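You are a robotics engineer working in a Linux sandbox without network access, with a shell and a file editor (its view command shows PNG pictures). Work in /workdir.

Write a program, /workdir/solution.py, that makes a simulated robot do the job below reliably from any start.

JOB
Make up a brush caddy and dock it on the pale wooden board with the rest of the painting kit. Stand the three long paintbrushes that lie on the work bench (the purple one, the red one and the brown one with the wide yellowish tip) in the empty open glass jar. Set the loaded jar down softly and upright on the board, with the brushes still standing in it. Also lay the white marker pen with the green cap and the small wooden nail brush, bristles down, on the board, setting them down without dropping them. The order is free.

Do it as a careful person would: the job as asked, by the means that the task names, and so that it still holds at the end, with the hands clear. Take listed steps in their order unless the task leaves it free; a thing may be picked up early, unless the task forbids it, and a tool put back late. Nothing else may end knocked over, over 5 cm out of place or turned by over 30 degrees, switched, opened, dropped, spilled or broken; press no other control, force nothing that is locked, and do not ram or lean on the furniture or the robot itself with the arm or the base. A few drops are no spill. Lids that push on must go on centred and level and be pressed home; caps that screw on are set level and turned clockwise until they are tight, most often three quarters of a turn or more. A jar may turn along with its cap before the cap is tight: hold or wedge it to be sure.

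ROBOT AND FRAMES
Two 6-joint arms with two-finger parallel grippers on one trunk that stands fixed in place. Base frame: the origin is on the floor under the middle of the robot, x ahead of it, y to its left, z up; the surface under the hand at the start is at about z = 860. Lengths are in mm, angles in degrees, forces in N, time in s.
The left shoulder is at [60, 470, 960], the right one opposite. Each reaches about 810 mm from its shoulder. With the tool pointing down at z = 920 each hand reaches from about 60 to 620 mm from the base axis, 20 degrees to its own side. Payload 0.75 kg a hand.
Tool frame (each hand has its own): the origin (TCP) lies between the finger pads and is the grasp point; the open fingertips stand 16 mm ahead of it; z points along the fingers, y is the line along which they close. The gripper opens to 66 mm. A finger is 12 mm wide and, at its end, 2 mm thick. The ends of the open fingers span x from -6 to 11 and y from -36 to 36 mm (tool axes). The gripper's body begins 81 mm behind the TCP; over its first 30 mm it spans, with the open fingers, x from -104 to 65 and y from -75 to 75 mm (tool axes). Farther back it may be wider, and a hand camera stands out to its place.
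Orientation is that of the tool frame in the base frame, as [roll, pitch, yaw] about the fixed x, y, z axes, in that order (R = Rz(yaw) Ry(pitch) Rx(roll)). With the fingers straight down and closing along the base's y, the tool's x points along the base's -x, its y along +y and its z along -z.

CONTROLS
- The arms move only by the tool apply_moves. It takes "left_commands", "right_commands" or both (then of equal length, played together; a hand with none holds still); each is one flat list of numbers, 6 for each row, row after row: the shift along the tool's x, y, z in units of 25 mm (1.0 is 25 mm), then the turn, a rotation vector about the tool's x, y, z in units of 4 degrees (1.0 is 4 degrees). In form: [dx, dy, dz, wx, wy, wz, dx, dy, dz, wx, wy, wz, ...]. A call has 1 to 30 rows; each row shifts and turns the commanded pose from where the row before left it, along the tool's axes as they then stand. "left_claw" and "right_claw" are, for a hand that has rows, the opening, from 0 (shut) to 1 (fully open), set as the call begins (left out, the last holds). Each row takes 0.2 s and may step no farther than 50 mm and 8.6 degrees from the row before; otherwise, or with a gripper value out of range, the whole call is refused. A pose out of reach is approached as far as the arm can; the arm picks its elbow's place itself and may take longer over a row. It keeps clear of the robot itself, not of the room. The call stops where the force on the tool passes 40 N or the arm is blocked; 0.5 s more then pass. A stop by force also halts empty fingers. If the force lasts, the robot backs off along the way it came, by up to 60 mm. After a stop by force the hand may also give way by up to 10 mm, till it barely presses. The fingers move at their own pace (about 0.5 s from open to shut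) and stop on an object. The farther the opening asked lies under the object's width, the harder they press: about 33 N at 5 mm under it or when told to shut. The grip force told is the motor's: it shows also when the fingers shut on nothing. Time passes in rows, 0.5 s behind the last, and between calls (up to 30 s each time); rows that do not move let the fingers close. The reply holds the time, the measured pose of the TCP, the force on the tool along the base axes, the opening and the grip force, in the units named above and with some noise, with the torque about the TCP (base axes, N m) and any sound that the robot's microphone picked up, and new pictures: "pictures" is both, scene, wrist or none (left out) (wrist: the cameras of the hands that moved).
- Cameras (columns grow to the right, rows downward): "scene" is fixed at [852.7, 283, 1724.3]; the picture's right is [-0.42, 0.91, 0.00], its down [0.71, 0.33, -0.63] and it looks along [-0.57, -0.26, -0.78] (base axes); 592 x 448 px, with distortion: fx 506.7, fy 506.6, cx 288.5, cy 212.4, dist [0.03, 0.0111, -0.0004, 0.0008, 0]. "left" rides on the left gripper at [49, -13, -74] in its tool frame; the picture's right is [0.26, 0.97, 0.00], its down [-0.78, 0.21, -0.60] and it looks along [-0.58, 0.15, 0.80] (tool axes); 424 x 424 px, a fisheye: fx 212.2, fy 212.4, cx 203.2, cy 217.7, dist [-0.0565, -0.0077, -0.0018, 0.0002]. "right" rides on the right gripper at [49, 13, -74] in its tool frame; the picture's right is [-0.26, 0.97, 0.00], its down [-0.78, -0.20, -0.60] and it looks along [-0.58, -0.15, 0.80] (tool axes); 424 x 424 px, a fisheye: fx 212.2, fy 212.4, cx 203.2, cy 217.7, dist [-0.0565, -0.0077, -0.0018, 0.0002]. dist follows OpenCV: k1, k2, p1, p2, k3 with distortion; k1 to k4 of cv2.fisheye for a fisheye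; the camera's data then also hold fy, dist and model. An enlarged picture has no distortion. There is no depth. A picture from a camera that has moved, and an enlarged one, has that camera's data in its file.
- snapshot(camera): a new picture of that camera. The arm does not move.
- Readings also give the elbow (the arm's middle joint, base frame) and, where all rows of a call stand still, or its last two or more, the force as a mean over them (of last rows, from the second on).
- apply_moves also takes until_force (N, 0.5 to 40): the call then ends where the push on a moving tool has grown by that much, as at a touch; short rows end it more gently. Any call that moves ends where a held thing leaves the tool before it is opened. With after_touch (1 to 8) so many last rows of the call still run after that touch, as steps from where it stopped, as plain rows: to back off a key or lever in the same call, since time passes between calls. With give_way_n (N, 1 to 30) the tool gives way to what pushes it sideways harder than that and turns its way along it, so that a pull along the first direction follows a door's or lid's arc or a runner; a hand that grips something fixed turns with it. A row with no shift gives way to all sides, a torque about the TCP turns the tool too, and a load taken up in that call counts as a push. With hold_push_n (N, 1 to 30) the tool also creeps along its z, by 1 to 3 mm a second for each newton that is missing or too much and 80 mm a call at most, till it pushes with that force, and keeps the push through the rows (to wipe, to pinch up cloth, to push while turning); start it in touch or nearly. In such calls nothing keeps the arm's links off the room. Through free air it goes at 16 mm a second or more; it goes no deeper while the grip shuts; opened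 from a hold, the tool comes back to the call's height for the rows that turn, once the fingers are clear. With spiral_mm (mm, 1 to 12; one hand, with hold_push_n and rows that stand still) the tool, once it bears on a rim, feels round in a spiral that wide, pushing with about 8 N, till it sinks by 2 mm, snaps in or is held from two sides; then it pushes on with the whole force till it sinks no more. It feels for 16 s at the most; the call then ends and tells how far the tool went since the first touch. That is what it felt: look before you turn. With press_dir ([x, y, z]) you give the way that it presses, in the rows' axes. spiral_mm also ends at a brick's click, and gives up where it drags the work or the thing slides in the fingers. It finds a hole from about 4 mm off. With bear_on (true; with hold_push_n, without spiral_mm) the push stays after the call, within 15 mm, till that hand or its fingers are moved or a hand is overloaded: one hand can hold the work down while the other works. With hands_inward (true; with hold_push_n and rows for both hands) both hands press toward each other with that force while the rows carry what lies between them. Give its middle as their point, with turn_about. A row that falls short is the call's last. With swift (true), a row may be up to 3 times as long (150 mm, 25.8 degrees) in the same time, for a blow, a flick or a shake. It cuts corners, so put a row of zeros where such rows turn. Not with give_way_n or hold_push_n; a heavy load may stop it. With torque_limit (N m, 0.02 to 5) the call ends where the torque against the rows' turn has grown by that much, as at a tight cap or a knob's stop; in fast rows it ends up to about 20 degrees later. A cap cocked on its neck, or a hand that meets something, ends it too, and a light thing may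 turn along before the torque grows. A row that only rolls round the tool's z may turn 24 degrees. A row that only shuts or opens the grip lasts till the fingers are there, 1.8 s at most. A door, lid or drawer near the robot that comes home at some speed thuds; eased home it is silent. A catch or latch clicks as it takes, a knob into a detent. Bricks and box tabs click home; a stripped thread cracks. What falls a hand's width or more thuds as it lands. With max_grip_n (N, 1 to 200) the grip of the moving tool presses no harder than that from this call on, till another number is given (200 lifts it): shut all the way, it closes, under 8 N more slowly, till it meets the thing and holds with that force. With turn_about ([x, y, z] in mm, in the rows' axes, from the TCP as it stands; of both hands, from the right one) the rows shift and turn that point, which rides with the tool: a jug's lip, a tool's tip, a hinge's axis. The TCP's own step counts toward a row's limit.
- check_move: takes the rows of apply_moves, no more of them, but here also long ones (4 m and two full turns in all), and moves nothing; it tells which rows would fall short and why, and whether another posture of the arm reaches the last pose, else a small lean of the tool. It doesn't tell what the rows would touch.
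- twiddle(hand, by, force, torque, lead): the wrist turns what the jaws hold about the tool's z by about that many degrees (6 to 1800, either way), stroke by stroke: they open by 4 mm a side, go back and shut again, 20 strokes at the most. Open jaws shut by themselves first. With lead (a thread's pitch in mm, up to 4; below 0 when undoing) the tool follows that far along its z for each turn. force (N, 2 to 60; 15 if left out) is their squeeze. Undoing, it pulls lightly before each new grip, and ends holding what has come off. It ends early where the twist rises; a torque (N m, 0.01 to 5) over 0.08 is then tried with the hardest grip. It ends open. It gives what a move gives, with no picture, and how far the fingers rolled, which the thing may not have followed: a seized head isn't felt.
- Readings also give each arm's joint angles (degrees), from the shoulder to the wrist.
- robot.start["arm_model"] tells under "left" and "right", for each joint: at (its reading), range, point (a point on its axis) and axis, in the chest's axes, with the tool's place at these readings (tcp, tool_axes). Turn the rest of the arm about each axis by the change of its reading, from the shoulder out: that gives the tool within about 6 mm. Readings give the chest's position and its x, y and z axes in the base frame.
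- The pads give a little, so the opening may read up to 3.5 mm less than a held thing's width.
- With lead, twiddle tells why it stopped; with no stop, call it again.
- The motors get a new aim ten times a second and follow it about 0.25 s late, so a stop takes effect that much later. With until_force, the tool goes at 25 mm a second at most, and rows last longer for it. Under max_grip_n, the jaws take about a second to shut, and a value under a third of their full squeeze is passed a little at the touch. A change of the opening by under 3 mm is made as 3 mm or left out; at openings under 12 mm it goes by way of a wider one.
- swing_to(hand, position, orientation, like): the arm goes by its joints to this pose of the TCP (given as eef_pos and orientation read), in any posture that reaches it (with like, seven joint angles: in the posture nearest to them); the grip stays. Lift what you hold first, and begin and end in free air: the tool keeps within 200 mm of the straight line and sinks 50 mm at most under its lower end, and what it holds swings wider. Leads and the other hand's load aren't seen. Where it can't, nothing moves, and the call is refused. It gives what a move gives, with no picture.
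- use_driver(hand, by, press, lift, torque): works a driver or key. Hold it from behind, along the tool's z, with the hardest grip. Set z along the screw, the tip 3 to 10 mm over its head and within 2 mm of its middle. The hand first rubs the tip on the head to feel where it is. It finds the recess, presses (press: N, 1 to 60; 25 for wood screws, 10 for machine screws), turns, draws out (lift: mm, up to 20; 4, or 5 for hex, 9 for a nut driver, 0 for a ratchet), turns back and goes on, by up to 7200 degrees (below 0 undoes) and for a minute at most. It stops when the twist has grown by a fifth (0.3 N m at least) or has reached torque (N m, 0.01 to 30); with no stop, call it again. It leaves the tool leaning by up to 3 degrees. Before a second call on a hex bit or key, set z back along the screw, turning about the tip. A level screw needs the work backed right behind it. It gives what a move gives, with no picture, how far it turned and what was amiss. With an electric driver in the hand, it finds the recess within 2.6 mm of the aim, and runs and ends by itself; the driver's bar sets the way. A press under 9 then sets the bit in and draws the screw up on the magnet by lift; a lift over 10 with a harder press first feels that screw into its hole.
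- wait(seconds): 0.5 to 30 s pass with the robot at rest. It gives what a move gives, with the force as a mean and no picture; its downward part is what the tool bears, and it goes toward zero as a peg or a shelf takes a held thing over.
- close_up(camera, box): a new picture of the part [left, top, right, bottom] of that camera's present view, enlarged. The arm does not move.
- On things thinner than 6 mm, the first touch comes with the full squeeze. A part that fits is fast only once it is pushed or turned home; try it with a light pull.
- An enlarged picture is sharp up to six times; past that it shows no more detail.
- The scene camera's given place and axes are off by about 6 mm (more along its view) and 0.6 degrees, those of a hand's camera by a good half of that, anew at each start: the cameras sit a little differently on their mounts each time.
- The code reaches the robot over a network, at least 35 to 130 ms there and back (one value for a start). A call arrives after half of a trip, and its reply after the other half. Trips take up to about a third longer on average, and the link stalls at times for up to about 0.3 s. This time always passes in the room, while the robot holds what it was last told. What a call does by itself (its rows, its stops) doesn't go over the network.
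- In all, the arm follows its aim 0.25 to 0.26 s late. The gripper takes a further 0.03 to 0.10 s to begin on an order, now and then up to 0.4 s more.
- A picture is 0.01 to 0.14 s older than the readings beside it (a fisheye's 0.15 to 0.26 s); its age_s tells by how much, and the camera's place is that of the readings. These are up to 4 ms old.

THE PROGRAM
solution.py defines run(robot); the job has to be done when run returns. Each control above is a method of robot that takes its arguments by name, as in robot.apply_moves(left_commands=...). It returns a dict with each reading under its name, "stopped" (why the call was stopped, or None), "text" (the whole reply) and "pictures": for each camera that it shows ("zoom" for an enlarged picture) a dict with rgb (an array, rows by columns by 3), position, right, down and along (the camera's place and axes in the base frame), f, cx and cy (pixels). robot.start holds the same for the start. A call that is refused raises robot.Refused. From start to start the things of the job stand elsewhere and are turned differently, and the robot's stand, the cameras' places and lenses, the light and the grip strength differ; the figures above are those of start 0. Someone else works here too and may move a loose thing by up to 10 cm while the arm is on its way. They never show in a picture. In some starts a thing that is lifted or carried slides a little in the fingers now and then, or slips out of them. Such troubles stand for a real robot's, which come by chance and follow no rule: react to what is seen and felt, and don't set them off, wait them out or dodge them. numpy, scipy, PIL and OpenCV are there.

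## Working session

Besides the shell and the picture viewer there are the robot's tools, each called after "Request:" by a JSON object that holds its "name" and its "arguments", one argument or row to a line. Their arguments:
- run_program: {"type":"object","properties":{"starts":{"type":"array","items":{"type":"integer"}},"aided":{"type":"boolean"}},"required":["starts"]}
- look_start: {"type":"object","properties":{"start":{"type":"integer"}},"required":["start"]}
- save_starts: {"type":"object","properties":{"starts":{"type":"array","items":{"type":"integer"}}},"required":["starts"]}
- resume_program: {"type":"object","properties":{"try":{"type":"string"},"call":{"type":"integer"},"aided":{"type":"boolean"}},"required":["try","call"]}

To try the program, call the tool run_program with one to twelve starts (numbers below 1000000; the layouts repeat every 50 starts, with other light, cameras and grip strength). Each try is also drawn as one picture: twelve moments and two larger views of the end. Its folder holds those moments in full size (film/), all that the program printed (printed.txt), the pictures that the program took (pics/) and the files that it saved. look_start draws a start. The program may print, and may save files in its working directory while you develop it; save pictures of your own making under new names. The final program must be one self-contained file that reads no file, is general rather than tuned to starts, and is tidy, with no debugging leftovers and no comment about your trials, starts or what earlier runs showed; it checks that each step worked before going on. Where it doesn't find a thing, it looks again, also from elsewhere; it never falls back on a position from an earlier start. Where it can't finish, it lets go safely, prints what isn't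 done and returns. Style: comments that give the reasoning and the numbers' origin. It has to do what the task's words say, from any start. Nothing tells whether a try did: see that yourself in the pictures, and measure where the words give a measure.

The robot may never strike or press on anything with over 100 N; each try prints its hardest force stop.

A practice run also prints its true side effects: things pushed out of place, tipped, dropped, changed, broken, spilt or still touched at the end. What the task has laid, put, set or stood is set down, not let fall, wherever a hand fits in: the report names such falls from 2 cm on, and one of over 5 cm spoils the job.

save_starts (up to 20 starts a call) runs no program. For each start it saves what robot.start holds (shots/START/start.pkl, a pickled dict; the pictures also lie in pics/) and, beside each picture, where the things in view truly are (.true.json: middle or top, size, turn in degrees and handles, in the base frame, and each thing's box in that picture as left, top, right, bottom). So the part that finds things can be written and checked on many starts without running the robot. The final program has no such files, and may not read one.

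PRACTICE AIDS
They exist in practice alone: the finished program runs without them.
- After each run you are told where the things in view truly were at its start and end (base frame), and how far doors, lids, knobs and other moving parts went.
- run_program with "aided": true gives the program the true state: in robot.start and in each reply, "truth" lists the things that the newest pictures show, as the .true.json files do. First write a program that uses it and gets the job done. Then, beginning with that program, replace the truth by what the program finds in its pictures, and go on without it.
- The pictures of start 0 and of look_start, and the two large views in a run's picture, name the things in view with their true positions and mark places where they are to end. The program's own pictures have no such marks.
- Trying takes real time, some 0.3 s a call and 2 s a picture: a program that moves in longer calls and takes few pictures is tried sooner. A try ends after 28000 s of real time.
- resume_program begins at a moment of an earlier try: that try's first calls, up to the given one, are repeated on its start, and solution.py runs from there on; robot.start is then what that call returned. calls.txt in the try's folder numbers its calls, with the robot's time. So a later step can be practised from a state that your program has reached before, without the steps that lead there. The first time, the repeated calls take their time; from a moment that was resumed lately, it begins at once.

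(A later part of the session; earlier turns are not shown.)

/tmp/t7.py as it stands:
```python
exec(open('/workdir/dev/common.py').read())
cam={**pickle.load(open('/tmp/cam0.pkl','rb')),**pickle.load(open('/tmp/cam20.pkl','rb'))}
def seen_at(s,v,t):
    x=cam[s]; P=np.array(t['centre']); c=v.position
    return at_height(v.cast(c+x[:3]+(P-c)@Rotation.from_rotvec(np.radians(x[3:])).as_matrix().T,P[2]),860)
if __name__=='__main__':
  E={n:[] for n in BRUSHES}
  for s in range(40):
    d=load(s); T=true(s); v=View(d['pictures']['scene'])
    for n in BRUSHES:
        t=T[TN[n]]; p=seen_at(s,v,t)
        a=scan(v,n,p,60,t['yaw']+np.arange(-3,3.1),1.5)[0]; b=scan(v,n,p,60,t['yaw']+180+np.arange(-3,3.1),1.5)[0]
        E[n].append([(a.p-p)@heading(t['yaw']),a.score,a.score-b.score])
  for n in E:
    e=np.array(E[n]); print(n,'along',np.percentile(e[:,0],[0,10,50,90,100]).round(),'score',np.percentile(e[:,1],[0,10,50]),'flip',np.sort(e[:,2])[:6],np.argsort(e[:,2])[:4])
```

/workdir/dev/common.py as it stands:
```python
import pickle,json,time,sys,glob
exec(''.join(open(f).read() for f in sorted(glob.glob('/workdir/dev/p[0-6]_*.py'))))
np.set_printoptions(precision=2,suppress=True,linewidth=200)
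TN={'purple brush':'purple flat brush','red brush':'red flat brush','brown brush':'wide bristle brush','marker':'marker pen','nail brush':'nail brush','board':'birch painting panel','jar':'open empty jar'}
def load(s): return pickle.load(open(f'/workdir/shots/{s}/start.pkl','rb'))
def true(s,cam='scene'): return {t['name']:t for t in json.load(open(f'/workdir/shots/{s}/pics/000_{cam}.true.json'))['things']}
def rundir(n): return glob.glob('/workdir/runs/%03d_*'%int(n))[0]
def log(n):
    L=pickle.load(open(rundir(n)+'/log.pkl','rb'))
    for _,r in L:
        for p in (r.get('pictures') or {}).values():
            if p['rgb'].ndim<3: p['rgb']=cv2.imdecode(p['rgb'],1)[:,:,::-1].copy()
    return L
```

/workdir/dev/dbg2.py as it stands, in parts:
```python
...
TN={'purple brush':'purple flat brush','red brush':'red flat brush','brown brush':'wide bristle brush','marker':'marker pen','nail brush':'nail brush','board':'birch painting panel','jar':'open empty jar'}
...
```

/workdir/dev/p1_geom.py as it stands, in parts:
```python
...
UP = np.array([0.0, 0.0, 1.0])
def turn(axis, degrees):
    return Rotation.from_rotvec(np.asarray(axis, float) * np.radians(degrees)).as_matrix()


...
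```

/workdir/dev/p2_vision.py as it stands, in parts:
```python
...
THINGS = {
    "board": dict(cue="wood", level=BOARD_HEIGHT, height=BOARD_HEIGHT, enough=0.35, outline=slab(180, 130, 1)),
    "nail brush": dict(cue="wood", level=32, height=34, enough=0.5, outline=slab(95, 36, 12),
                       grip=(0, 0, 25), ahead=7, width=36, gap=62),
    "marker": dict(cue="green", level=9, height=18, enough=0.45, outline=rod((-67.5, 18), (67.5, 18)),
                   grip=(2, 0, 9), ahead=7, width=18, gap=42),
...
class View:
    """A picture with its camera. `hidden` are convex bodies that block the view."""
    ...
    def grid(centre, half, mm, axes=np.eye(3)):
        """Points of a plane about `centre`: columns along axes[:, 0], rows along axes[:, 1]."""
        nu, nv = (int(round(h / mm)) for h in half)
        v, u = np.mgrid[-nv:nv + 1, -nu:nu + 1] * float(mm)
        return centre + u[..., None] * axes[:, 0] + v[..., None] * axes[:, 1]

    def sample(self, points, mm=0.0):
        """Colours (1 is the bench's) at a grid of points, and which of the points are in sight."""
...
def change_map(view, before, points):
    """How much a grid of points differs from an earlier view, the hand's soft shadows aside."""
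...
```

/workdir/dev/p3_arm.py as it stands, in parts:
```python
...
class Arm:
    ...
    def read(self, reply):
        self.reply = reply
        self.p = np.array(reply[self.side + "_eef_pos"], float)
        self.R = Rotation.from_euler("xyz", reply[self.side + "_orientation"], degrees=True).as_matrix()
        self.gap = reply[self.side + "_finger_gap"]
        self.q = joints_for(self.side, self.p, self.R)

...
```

```bash
cd /workdir; head -75 runs/009_start0/printed.txt; cat > dev/logsheet.py <<'E'
exec(open('/workdir/dev/common.py').read())
# logsheet.py cols run:idx[,idx..] ...
cols=int(sys.argv[1]); ims=[]
for a in sys.argv[2:]:
    run,ix=a.split(':'); L=log(run)
    for i in ix.split(','):
      for k in ([int(i)] if i.lstrip('-').isdigit() else [k for k,(t,r) in enumerate(L) if t==i]):
        t,r=L[k]
        for c,p in (r.get('pictures') or {}).items():
            im=p['rgb'][:,:,::-1].copy(); im=cv2.resize(im,(int(im.shape[1]*424/im.shape[0]),424),interpolation=cv2.INTER_AREA)
            cv2.putText(im,f'{run} {k} {t}',(3,15),0,0.55,(0,255,255),1); ims.append(im)
w=max(i.shape[1] for i in ims); ims=[np.pad(i,((0,0),(0,w-i.shape[1]),(0,0))) for i in ims]
while len(ims)%cols: ims.append(ims[0]*0)
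cv2.imwrite('/workdir/view/a.png',np.vstack([np.hstack(ims[i:i+cols]) for i in range(0,len(ims),cols)]))
E
sed -i "s#^def rundir.*#def rundir(n):\n    a,_,b=str(n).partition('.'); return glob.glob('/workdir/runs/%03d_start%s'%(int(a),b or '*'))[0]#" dev/common.py; ls runs
```

```text
1 calibrate 
  5 fit_fingers -> [4.2 0.7 0. ] 0.89 
  9 fit_fingers -> [-2.8 -3.5  0. ] 0.57 
11 survey 
  12 inspect -> <board [317.5  33.5 860. ] y171 s0.89 err [-4.5 -2.5] 1> 
  13 inspect -> <nail brush [ 345.5 -209.5  860. ] y12 s0.90 err [-3.5 -1.5] 0> 
  14 inspect -> <marker [362.5 253.5 860. ] y241 s0.78 err [-2.5 -1.5] 0> 
  15 inspect -> <jar [498.3 109.8 860. ] y0 s0.74 err [-2.7 -1.2] 0> 
  16 inspect -> <purple brush [448.5 324.5 860. ] y96 s1.02 err [-1.5 -0.5] -1> 
  17 inspect -> <red brush [327.  405.5 860. ] y205 s0.95 err [6.  2.5] 0> 
  18 inspect -> <brown brush [ 463. -207.  860.] y82 s1.15 err [-2.  1.] -1> 
19 pick   <left marker az0 t0 r0>
  19 refine -> <marker [367.5 251.5 860. ] y244 s0.67 err [ 2.5 -3.5] 3> 
  20 refine -> <marker [365.5 254.5 860. ] y244 s0.63 err [ 0.5 -0.5] 3> 
  22 touch_down -> None dz 2.0 gap 42.1 stop True
  25 lift -> None gap 15.5
26 bring_to_board   <left marker az0 t0 r0> <marker [365.5 254.5 860. ] y244 s0.63 err [ 3.5 -2.5] 3> 
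  25 roomiest -> 12.31 <marker [322.3  79.  878. ] y171 s0.00 err [ -39.7 -178. ] -70> 
  25 setting -> 0.00 <left marker az0 t0 r0> <marker [322.3  79.  878. ] y171 s0.00 err [ -39.7 -178. ] -70> 
  29 changed -> True 
33 survey 
  33 setting -> 3.30 <right nail brush az0 t0 r0> <nail brush [353.   10.9 878. ] y310 s0.00 err [  4.  218.9] -62> 
  33 setting -> 3.30 <right nail brush az180 t0 r0> <nail brush [353.   10.9 878. ] y310 s0.00 err [  4.  218.9] -62> 
  33 setting -> 1.74 <right nail brush az0 t-10 r0> <nail brush [353.   10.9 878. ] y310 s0.00 err [  4.  218.9] -62> 
  33 setting -> 1.74 <right nail brush az0 t10 r0> <nail brush [353.   10.9 878. ] y490 s0.00 err [  4.  218.9] -62> 
  33 setting -> 1.74 <right nail brush az180 t-10 r0> <nail brush [353.   10.9 878. ] y490 s0.00 err [  4.  218.9] -62> 
  33 setting -> 1.74 <right nail brush az180 t10 r0> <nail brush [353.   10.9 878. ] y310 s0.00 err [  4.  218.9] -62> 
  33 setting -> 0.56 <right nail brush az0 t-20 r0> <nail brush [353.   10.9 878. ] y310 s0.00 err [  4.  218.9] -62> 
  33 setting -> 0.56 <right nail brush az0 t20 r0> <nail brush [353.   10.9 878. ] y490 s0.00 err [  4.  218.9] -62> 
  33 setting -> 0.56 <right nail brush az180 t-20 r0> <nail brush [353.   10.9 878. ] y490 s0.00 err [  4.  218.9] -62> 
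  33 setting -> 0.56 <right nail brush az180 t20 r0> <nail brush [353.   10.9 878. ] y310 s0.00 err [  4.  218.9] -62> 
  33 setting -> 0.50 <left jar az110 t-45 r0> <jar [269.9  20.8 878. ] y-20 s0.00 err [-231.1  -90.2] 0> 
  33 setting -> 0.00 <left jar az170 t-45 r0> <jar [269.9  20.8 878. ] y0 s0.00 err [-231.1  -90.2] 0> 
  33 setting -> inf <right nail brush az0 t0 r0> <nail brush [358.3  44.1 878. ] y32 s0.00 err [  9.3 252.1] 20> 
  33 setting -> inf <right nail brush az180 t0 r0> <nail brush [358.3  44.1 878. ] y32 s0.00 err [  9.3 252.1] 20> 
  33 setting -> 3.11 <right nail brush az0 t-10 r0> <nail brush [358.3  44.1 878. ] y212 s0.00 err [  9.3 252.1] 20> 
  33 setting -> 3.11 <right nail brush az0 t10 r0> <nail brush [358.3  44.1 878. ] y32 s0.00 err [  9.3 252.1] 20> 
  33 setting -> 3.11 <right nail brush az180 t-10 r0> <nail brush [358.3  44.1 878. ] y32 s0.00 err [  9.3 252.1] 20> 
  33 setting -> 3.11 <right nail brush az180 t10 r0> <nail brush [358.3  44.1 878. ] y212 s0.00 err [  9.3 252.1] 20> 
  33 setting -> 0.00 <right nail brush az0 t-20 r0> <nail brush [358.3  44.1 878. ] y212 s0.00 err [  9.3 252.1] 20> 
  33 setting -> 0.50 <left jar az110 t-45 r0> <jar [276.2  60.3 878. ] y-20 s0.00 err [-224.8  -50.7] 0> 
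  33 setting -> 0.00 <left jar az170 t-45 r0> <jar [276.2  60.3 878. ] y0 s0.00 err [-224.8  -50.7] 0> 
  33 setting -> 0.46 <right nail brush az0 t0 r0> <nail brush [276.7  22.9 878. ] y32 s0.00 err [-72.3 230.9] 20> 
  33 setting -> 0.46 <right nail brush az180 t0 r0> <nail brush [276.7  22.9 878. ] y32 s0.00 err [-72.3 230.9] 20> 
  33 setting -> 0.50 <left jar az110 t-45 r0> <jar [358.8   6.7 878. ] y-20 s0.00 err [-142.2 -104.3] 0> 
  33 setting -> 0.00 <left jar az170 t-45 r0> <jar [358.8   6.7 878. ] y0 s0.00 err [-142.2 -104.3] 0> 
  33 setting -> inf <right nail brush az0 t0 r0> <nail brush [282.   56.1 878. ] y310 s0.00 err [-67.  264.1] -62> 
  33 setting -> inf <right nail brush az180 t0 r0> <nail brush [282.   56.1 878. ] y310 s0.00 err [-67.  264.1] -62> 
  33 setting -> 2.11 <right nail brush az0 t-10 r0> <nail brush [282.   56.1 878. ] y310 s0.00 err [-67.  264.1] -62> 
  33 setting -> 2.11 <right nail brush az0 t10 r0> <nail brush [282.   56.1 878. ] y490 s0.00 err [-67.  264.1] -62> 
  33 setting -> 2.11 <right nail brush az180 t-10 r0> <nail brush [282.   56.1 878. ] y490 s0.00 err [-67.  264.1] -62> 
  33 setting -> 2.11 <right nail brush az180 t10 r0> <nail brush [282.   56.1 878. ] y310 s0.00 err [-67.  264.1] -62> 
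  33 setting -> 0.45 <right nail brush az0 t-20 r0> <nail brush [282.   56.1 878. ] y310 s0.00 err [-67.  264.1] -62> 
  33 setting -> 0.45 <right nail brush az0 t20 r0> <nail brush [282.   56.1 878. ] y490 s0.00 err [-67.  264.1] -62> 
  33 setting -> 0.45 <right nail brush az180 t-20 r0> <nail brush [282.   56.1 878. ] y490 s0.00 err [-67.  264.1] -62> 
  33 setting -> 0.45 <right nail brush az180 t20 r0> <nail brush [282.   56.1 878. ] y310 s0.00 err [-67.  264.1] -62> 
  33 setting -> 0.50 <left jar az110 t-45 r0> <jar [365.1  46.2 878. ] y-20 s0.00 err [-135.9  -64.8] 0> 
  33 setting -> 0.00 <left jar az170 t-45 r0> <jar [365.1  46.2 878. ] y0 s0.00 err [-135.9  -64.8] 0> 
  33 roomiest -> 12.31 <marker [322.3  79.  878. ] y171 s0.00 err [ -41.7 -175. ] -70> 
  33 setting -> 0.00 <left marker az0 t0 r0> <marker [322.3  79.  878. ] y171 s0.00 err [ -41.7 -175. ] -70> 
  37 changed -> False 
38 set_down   <left marker az0 t0 r0> <marker [322.3  79.  878. ] y171 s0.00 err [ 1.3 -8. ] 3>
  39 touch_down -> None dz 2.5 gap 15.5 stop True
43 survey 
  44 inspect -> <board [316.5  34.5 860. ] y170 s0.84 err [-5.5 -1.5] 0> 
  45 inspect -> <marker [318.3  86.  878. ] y167 s0.82 err [-3.7 -3. ] -1> 
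46 pick   <right nail brush az0 t0 r0>
  47 refine -> <nail brush [ 355.5 -208.5  860. ] y9 s0.97 err [ 6.5 -0.5] -3> 
  48 refine -> <nail brush [ 355.5 -206.5  860. ] y9 s0.96 err [6.5 1.5] -3> 
  52 lift -> None gap 34.9
53 bring_to_board   <right nail brush az0 t0 r0> <nail brush [ 355.5 -206.5  860. ] y9 s0.96 err [ 7.5 -1.5] -4> 
  52 roomiest -> 12.34 <nail brush [279.6  30.7 878. ] y31 s0.00 err [-68.4 235.7] 18> 
  52 setting -> 1.16 <right nail brush az0 t0 r0> <nail brush [279.6  30.7 878. ] y31 s0.00 err [-68.4 235.7] 18> 
  56 changed -> False 
57 set_down   <right nail brush az0 t0 r0> <nail brush [279.6  30.7 878. ] y31 s0.00 err [ 9.6 -0.3] -5>
003_start0
004_start0
005_start10
006_start15
007_start3
008_start0
008_start3
009_start0
```

```bash
cd /workdir; sed -n 76,90p runs/009_start0/printed.txt; python3 dev/logsheet.py 3 9:5,9,29,37,44,48,56,63,64
```

```text
  59 touch_down -> None dz -1.9 gap 34.9 stop True
64 survey 
  65 inspect -> <nail brush [267.6  27.7 878. ] y39 s0.21 err [-5.4 -0.3] 4> 
  66 inspect -> <nail brush [ 666. -150.  860.] y107 s0.37 err [ 393. -178.] 72> 
  67 inspect -> <nail brush [ 668. -159.  860.] y108 s0.34 err [ 395. -187.] 73> 
  68 inspect -> <nail brush [272.4   4.7 878. ] y173 s0.25 err [ -0.6 -23.3] -42> 
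69 search  nail brush
  71 inspect -> <nail brush [229.  556.5 860. ] y90 s0.14 err [-44.  528.5] 55> 
  74 inspect -> <nail brush [391.  -11.5 860. ] y79 s0.12 err [118.  -39.5] 44> 
Looking again: the left hand has no way to [ 370.  120. 1110.]
75 survey 
  76 inspect -> <nail brush [ 671. -147.  860.] y97 s0.37 err [ 398. -175.] 62> 
  77 inspect -> <nail brush [ 668. -159.  860.] y108 s0.35 err [ 395. -187.] 73> 
  78 inspect -> <nail brush [272.4   4.7 878. ] y173 s0.25 err [ -0.6 -23.3] -42> 
79 search  nail brush
```

View /workdir/view/a.png

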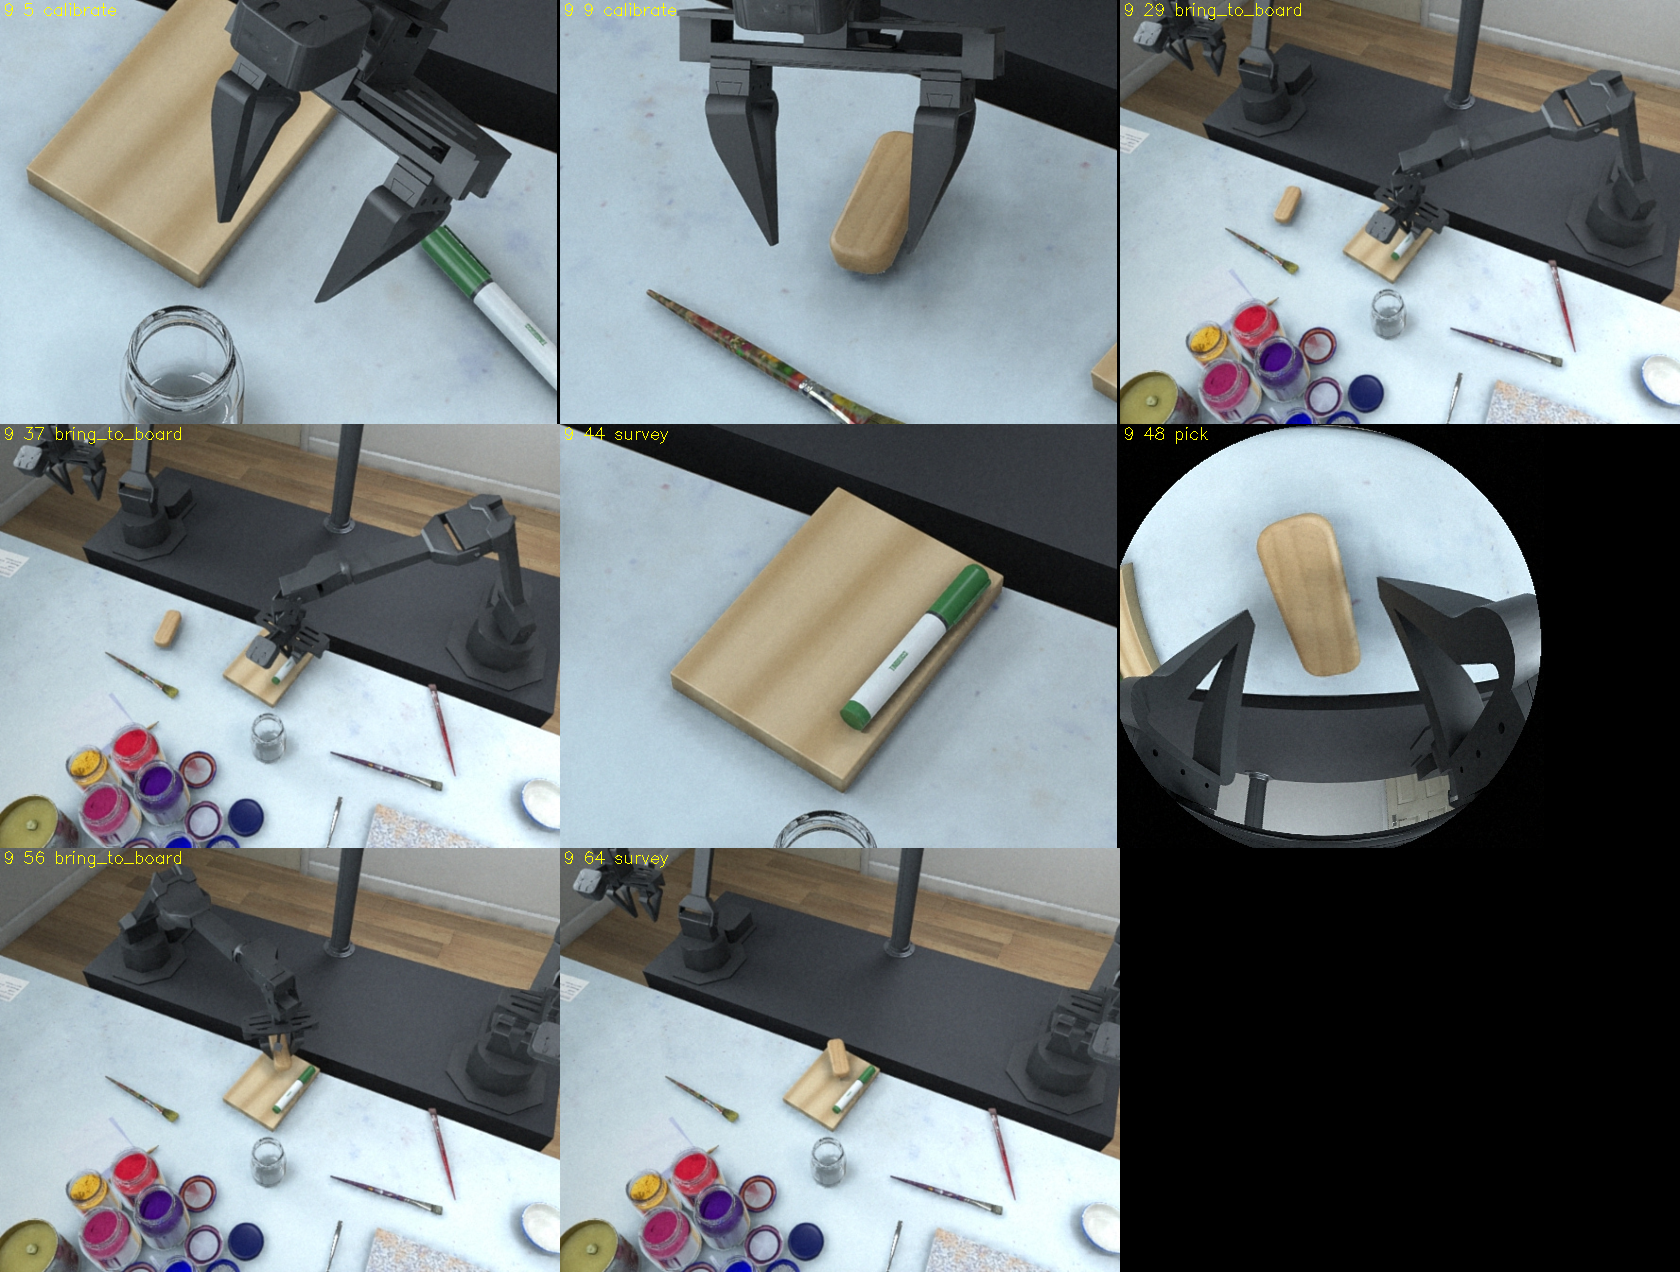

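```bash
cd /workdir; cat > /tmp/u2.py <<'E'
exec(open('/workdir/dev/common.py').read())
L=log(9)
a=View(L[44][1]['pictures']['zoom']); b=View(L[65][1]['pictures']['zoom']); a2=View(L[43][1]['pictures']['scene']); b2=View(L[64][1]['pictures']['scene'])
P=View.grid(np.array([290,30,905.]),(90,90),0.4)
ims=[]
for x,y in((a,b),(a2,b2)):
    A,B=x.sample(P)[0],y.sample(P)[0]
    d=np.log((B+.05)/(A+.05))
    ims.append(np.hstack([B*200,128+d*300,np.dstack([128+(d[...,0]-d[...,2])*500]*3),np.dstack([change_map(y,x,P)*255]*3)]))
cv2.imwrite('view/a.png',np.clip(np.vstack(ims),0,255).astype(np.uint8)[:,:,::-1])
E
python3 /tmp/u2.py
```

```text
(no output)
```

View /workdir/view/a.png

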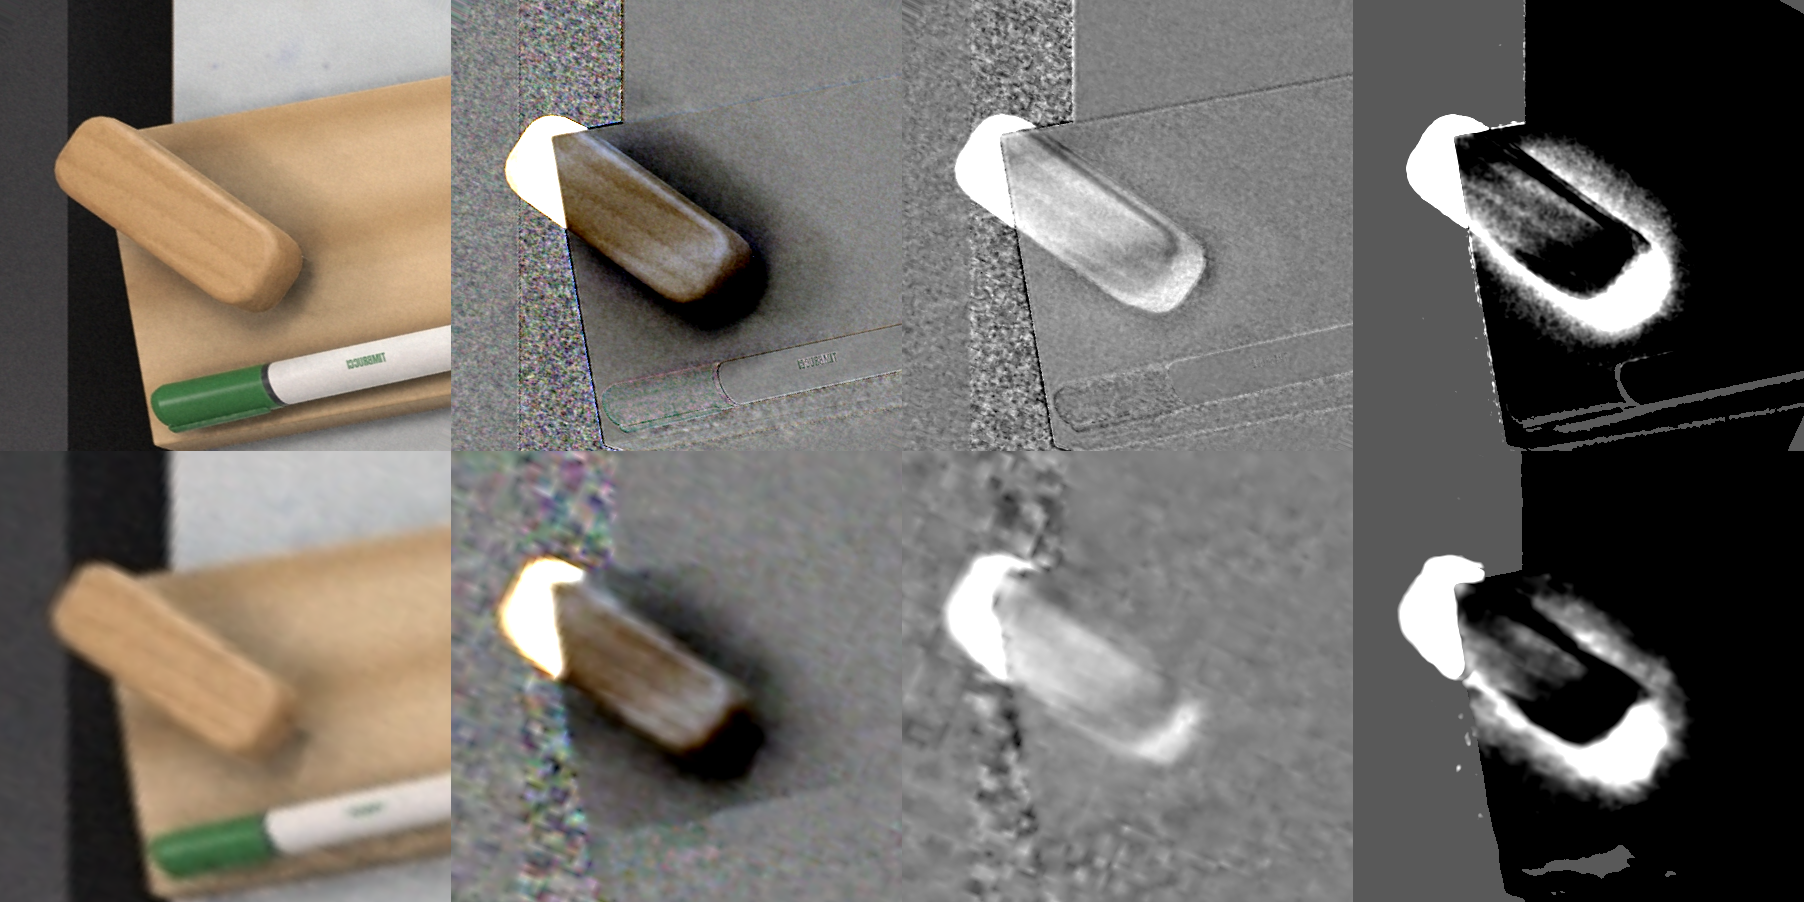

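```bash
cd /workdir; cat > /tmp/u3.py <<'E'
exec(open('/tmp/t7.py').read().replace("__name__=='__main__'","0"))
L=log(9)
b=View(L[65][1]['pictures']['zoom'])
P=View.grid(np.array([300,30,905.]),(110,90),0.4)
B=b.sample(P)[0]; r,g,bl=np.moveaxis(np.log(cv2.GaussianBlur(B,(0,0),2)),-1,0)
cv2.imwrite('view/a.png',np.clip(np.hstack([(r-g-0.15)*1000,(r-bl-0.4)*600,(r-g-0.5*(g-bl))*1000]),0,255).astype(np.uint8))
for s in range(40):
    d=load(s); T=true(s); v=View(d['pictures']['scene']); o=[]
    for n,h in(('board',(75,52)),('nail brush',(32,9))):
        t=T[TN[n]]; p=seen_at(s,v,t)
        c=v.sample(View.grid(p+UP*THINGS[n]['height'],h,2,turn(UP,t['yaw'])))[0]; r,g,bl=np.moveaxis(np.log(cv2.GaussianBlur(c,(0,0),1)),-1,0)
        o+=[np.percentile(r-g,[10,50,90]),np.percentile(r-bl,[10,50,90])]
    print(s,o[0],o[2],'  ',o[1],o[3],v.white.round())
E
python3 /tmp/u3.py
```

```text
0 [0.15 0.17 0.2 ] [0.21 0.22 0.23]    [0.37 0.41 0.47] [0.48 0.5  0.52] [213. 233. 242.]
1 [0.16 0.18 0.21] [0.21 0.22 0.22]    [0.37 0.41 0.48] [0.46 0.46 0.47] [197. 216. 230.]
2 [0.17 0.18 0.21] [0.23 0.24 0.24]    [0.4  0.44 0.51] [0.55 0.56 0.58] [217. 229. 241.]
3 [0.14 0.17 0.2 ] [0.21 0.22 0.22]    [0.37 0.41 0.49] [0.5  0.52 0.53] [236. 250. 255.]
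4 [0.16 0.17 0.21] [0.21 0.22 0.23]    [0.38 0.42 0.49] [0.49 0.51 0.53] [230. 242. 256.]
5 [0.17 0.19 0.22] [0.23 0.24 0.24]    [0.4  0.44 0.51] [0.54 0.55 0.57] [184. 212. 224.]
6 [0.17 0.18 0.21] [0.21 0.22 0.23]    [0.39 0.43 0.49] [0.46 0.48 0.52] [207. 228. 244.]
7 [0.18 0.19 0.22] [0.23 0.24 0.25]    [0.42 0.46 0.54] [0.56 0.57 0.58] [168. 184. 188.]
8 [0.17 0.19 0.21] [0.23 0.24 0.24]    [0.4  0.44 0.51] [0.56 0.57 0.59] [183. 197. 204.]
9 [0.16 0.17 0.21] [0.19 0.2  0.21]    [0.38 0.42 0.49] [0.43 0.44 0.46] [221. 237. 250.]
10 [0.14 0.17 0.2 ] [0.22 0.22 0.23]    [0.35 0.4  0.47] [0.49 0.5  0.52] [234. 254. 259.]
11 [0.17 0.18 0.21] [0.23 0.23 0.24]    [0.4  0.44 0.5 ] [0.53 0.54 0.55] [221. 231. 241.]
12 [0.15 0.17 0.19] [0.2  0.21 0.21]    [0.36 0.4  0.46] [0.45 0.46 0.47] [189. 208. 219.]
13 [0.17 0.19 0.22] [0.24 0.24 0.25]    [0.42 0.46 0.55] [0.57 0.58 0.61] [195. 205. 212.]
14 [0.13 0.15 0.18] [0.17 0.17 0.18]    [0.32 0.36 0.41] [0.38 0.39 0.4 ] [243. 257. 258.]
15 [0.17 0.19 0.22] [0.23 0.24 0.24]    [0.41 0.45 0.52] [0.54 0.55 0.58] [194. 213. 228.]
16 [0.18 0.19 0.22] [0.24 0.24 0.25]    [0.42 0.46 0.55] [0.57 0.58 0.6 ] [213. 221. 226.]
17 [0.17 0.18 0.21] [0.19 0.19 0.2 ]    [0.39 0.43 0.49] [0.4  0.41 0.43] [193. 210. 222.]
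18 [0.15 0.17 0.2 ] [0.21 0.21 0.22]    [0.37 0.41 0.46] [0.46 0.48 0.5 ] [197. 210. 217.]
19 [0.17 0.18 0.2 ] [0.18 0.18 0.19]    [0.38 0.41 0.47] [0.37 0.38 0.39] [209. 231. 243.]
20 [0.17 0.19 0.22] [0.23 0.24 0.25]    [0.42 0.46 0.54] [0.57 0.58 0.61] [178. 197. 210.]
21 [0.18 0.19 0.22] [0.24 0.24 0.25]    [0.42 0.45 0.53] [0.57 0.58 0.61] [197. 216. 218.]
22 [0.17 0.18 0.21] [0.22 0.23 0.23]    [0.4  0.43 0.51] [0.51 0.52 0.54] [210. 224. 235.]
23 [0.17 0.19 0.22] [0.24 0.24 0.25]    [0.4  0.44 0.52] [0.55 0.56 0.59] [193. 211. 224.]
24 [0.15 0.17 0.2 ] [0.21 0.22 0.22]    [0.36 0.4  0.47] [0.47 0.48 0.5 ] [215. 233. 245.]
25 [0.16 0.18 0.21] [0.23 0.23 0.24]    [0.38 0.42 0.5 ] [0.53 0.54 0.56] [216. 231. 240.]
26 [0.   0.   0.05] [-0.    0.    0.01]    [0.05 0.12 0.22] [0.1  0.12 0.14] [258. 259. 259.]
27 [0.16 0.18 0.2 ] [0.22 0.22 0.23]    [0.37 0.4  0.46] [0.48 0.49 0.5 ] [222. 241. 249.]
28 [0.18 0.19 0.22] [0.24 0.24 0.24]    [0.41 0.45 0.53] [0.56 0.57 0.59] [216. 234. 234.]
29 [0.15 0.17 0.2 ] [0.21 0.22 0.23]    [0.36 0.41 0.48] [0.5  0.51 0.52] [237. 248. 257.]
30 [0.17 0.19 0.22] [0.23 0.24 0.24]    [0.41 0.45 0.53] [0.55 0.56 0.58] [194. 213. 226.]
31 [0.17 0.19 0.22] [0.24 0.25 0.25]    [0.4  0.45 0.54] [0.57 0.59 0.61] [204. 216. 216.]
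32 [0.18 0.19 0.22] [0.23 0.24 0.24]    [0.41 0.44 0.52] [0.54 0.56 0.58] [203. 223. 229.]
33 [0.11 0.16 0.2 ] [0.2  0.21 0.22]    [0.32 0.38 0.46] [0.47 0.49 0.5 ] [247. 257. 258.]
34 [0.15 0.18 0.21] [0.18 0.2  0.22]    [0.37 0.41 0.49] [0.48 0.49 0.53] [241. 256. 257.]
35 [0.18 0.19 0.22] [0.24 0.24 0.25]    [0.42 0.46 0.54] [0.58 0.59 0.61] [206. 218. 223.]
36 [0.14 0.16 0.18] [0.14 0.16 0.17]    [0.32 0.36 0.41] [0.3  0.33 0.36] [211. 224. 225.]
37 [0.14 0.16 0.2 ] [0.21 0.22 0.23]    [0.37 0.42 0.5 ] [0.52 0.53 0.55] [234. 245. 247.]
38 [0.14 0.15 0.18] [0.21 0.21 0.22]    [0.33 0.36 0.41] [0.46 0.47 0.48] [221. 230. 233.]
39 [0.16 0.18 0.21] [0.23 0.23 0.24]    [0.39 0.43 0.5 ] [0.54 0.55 0.56] [206. 226. 244.]
```

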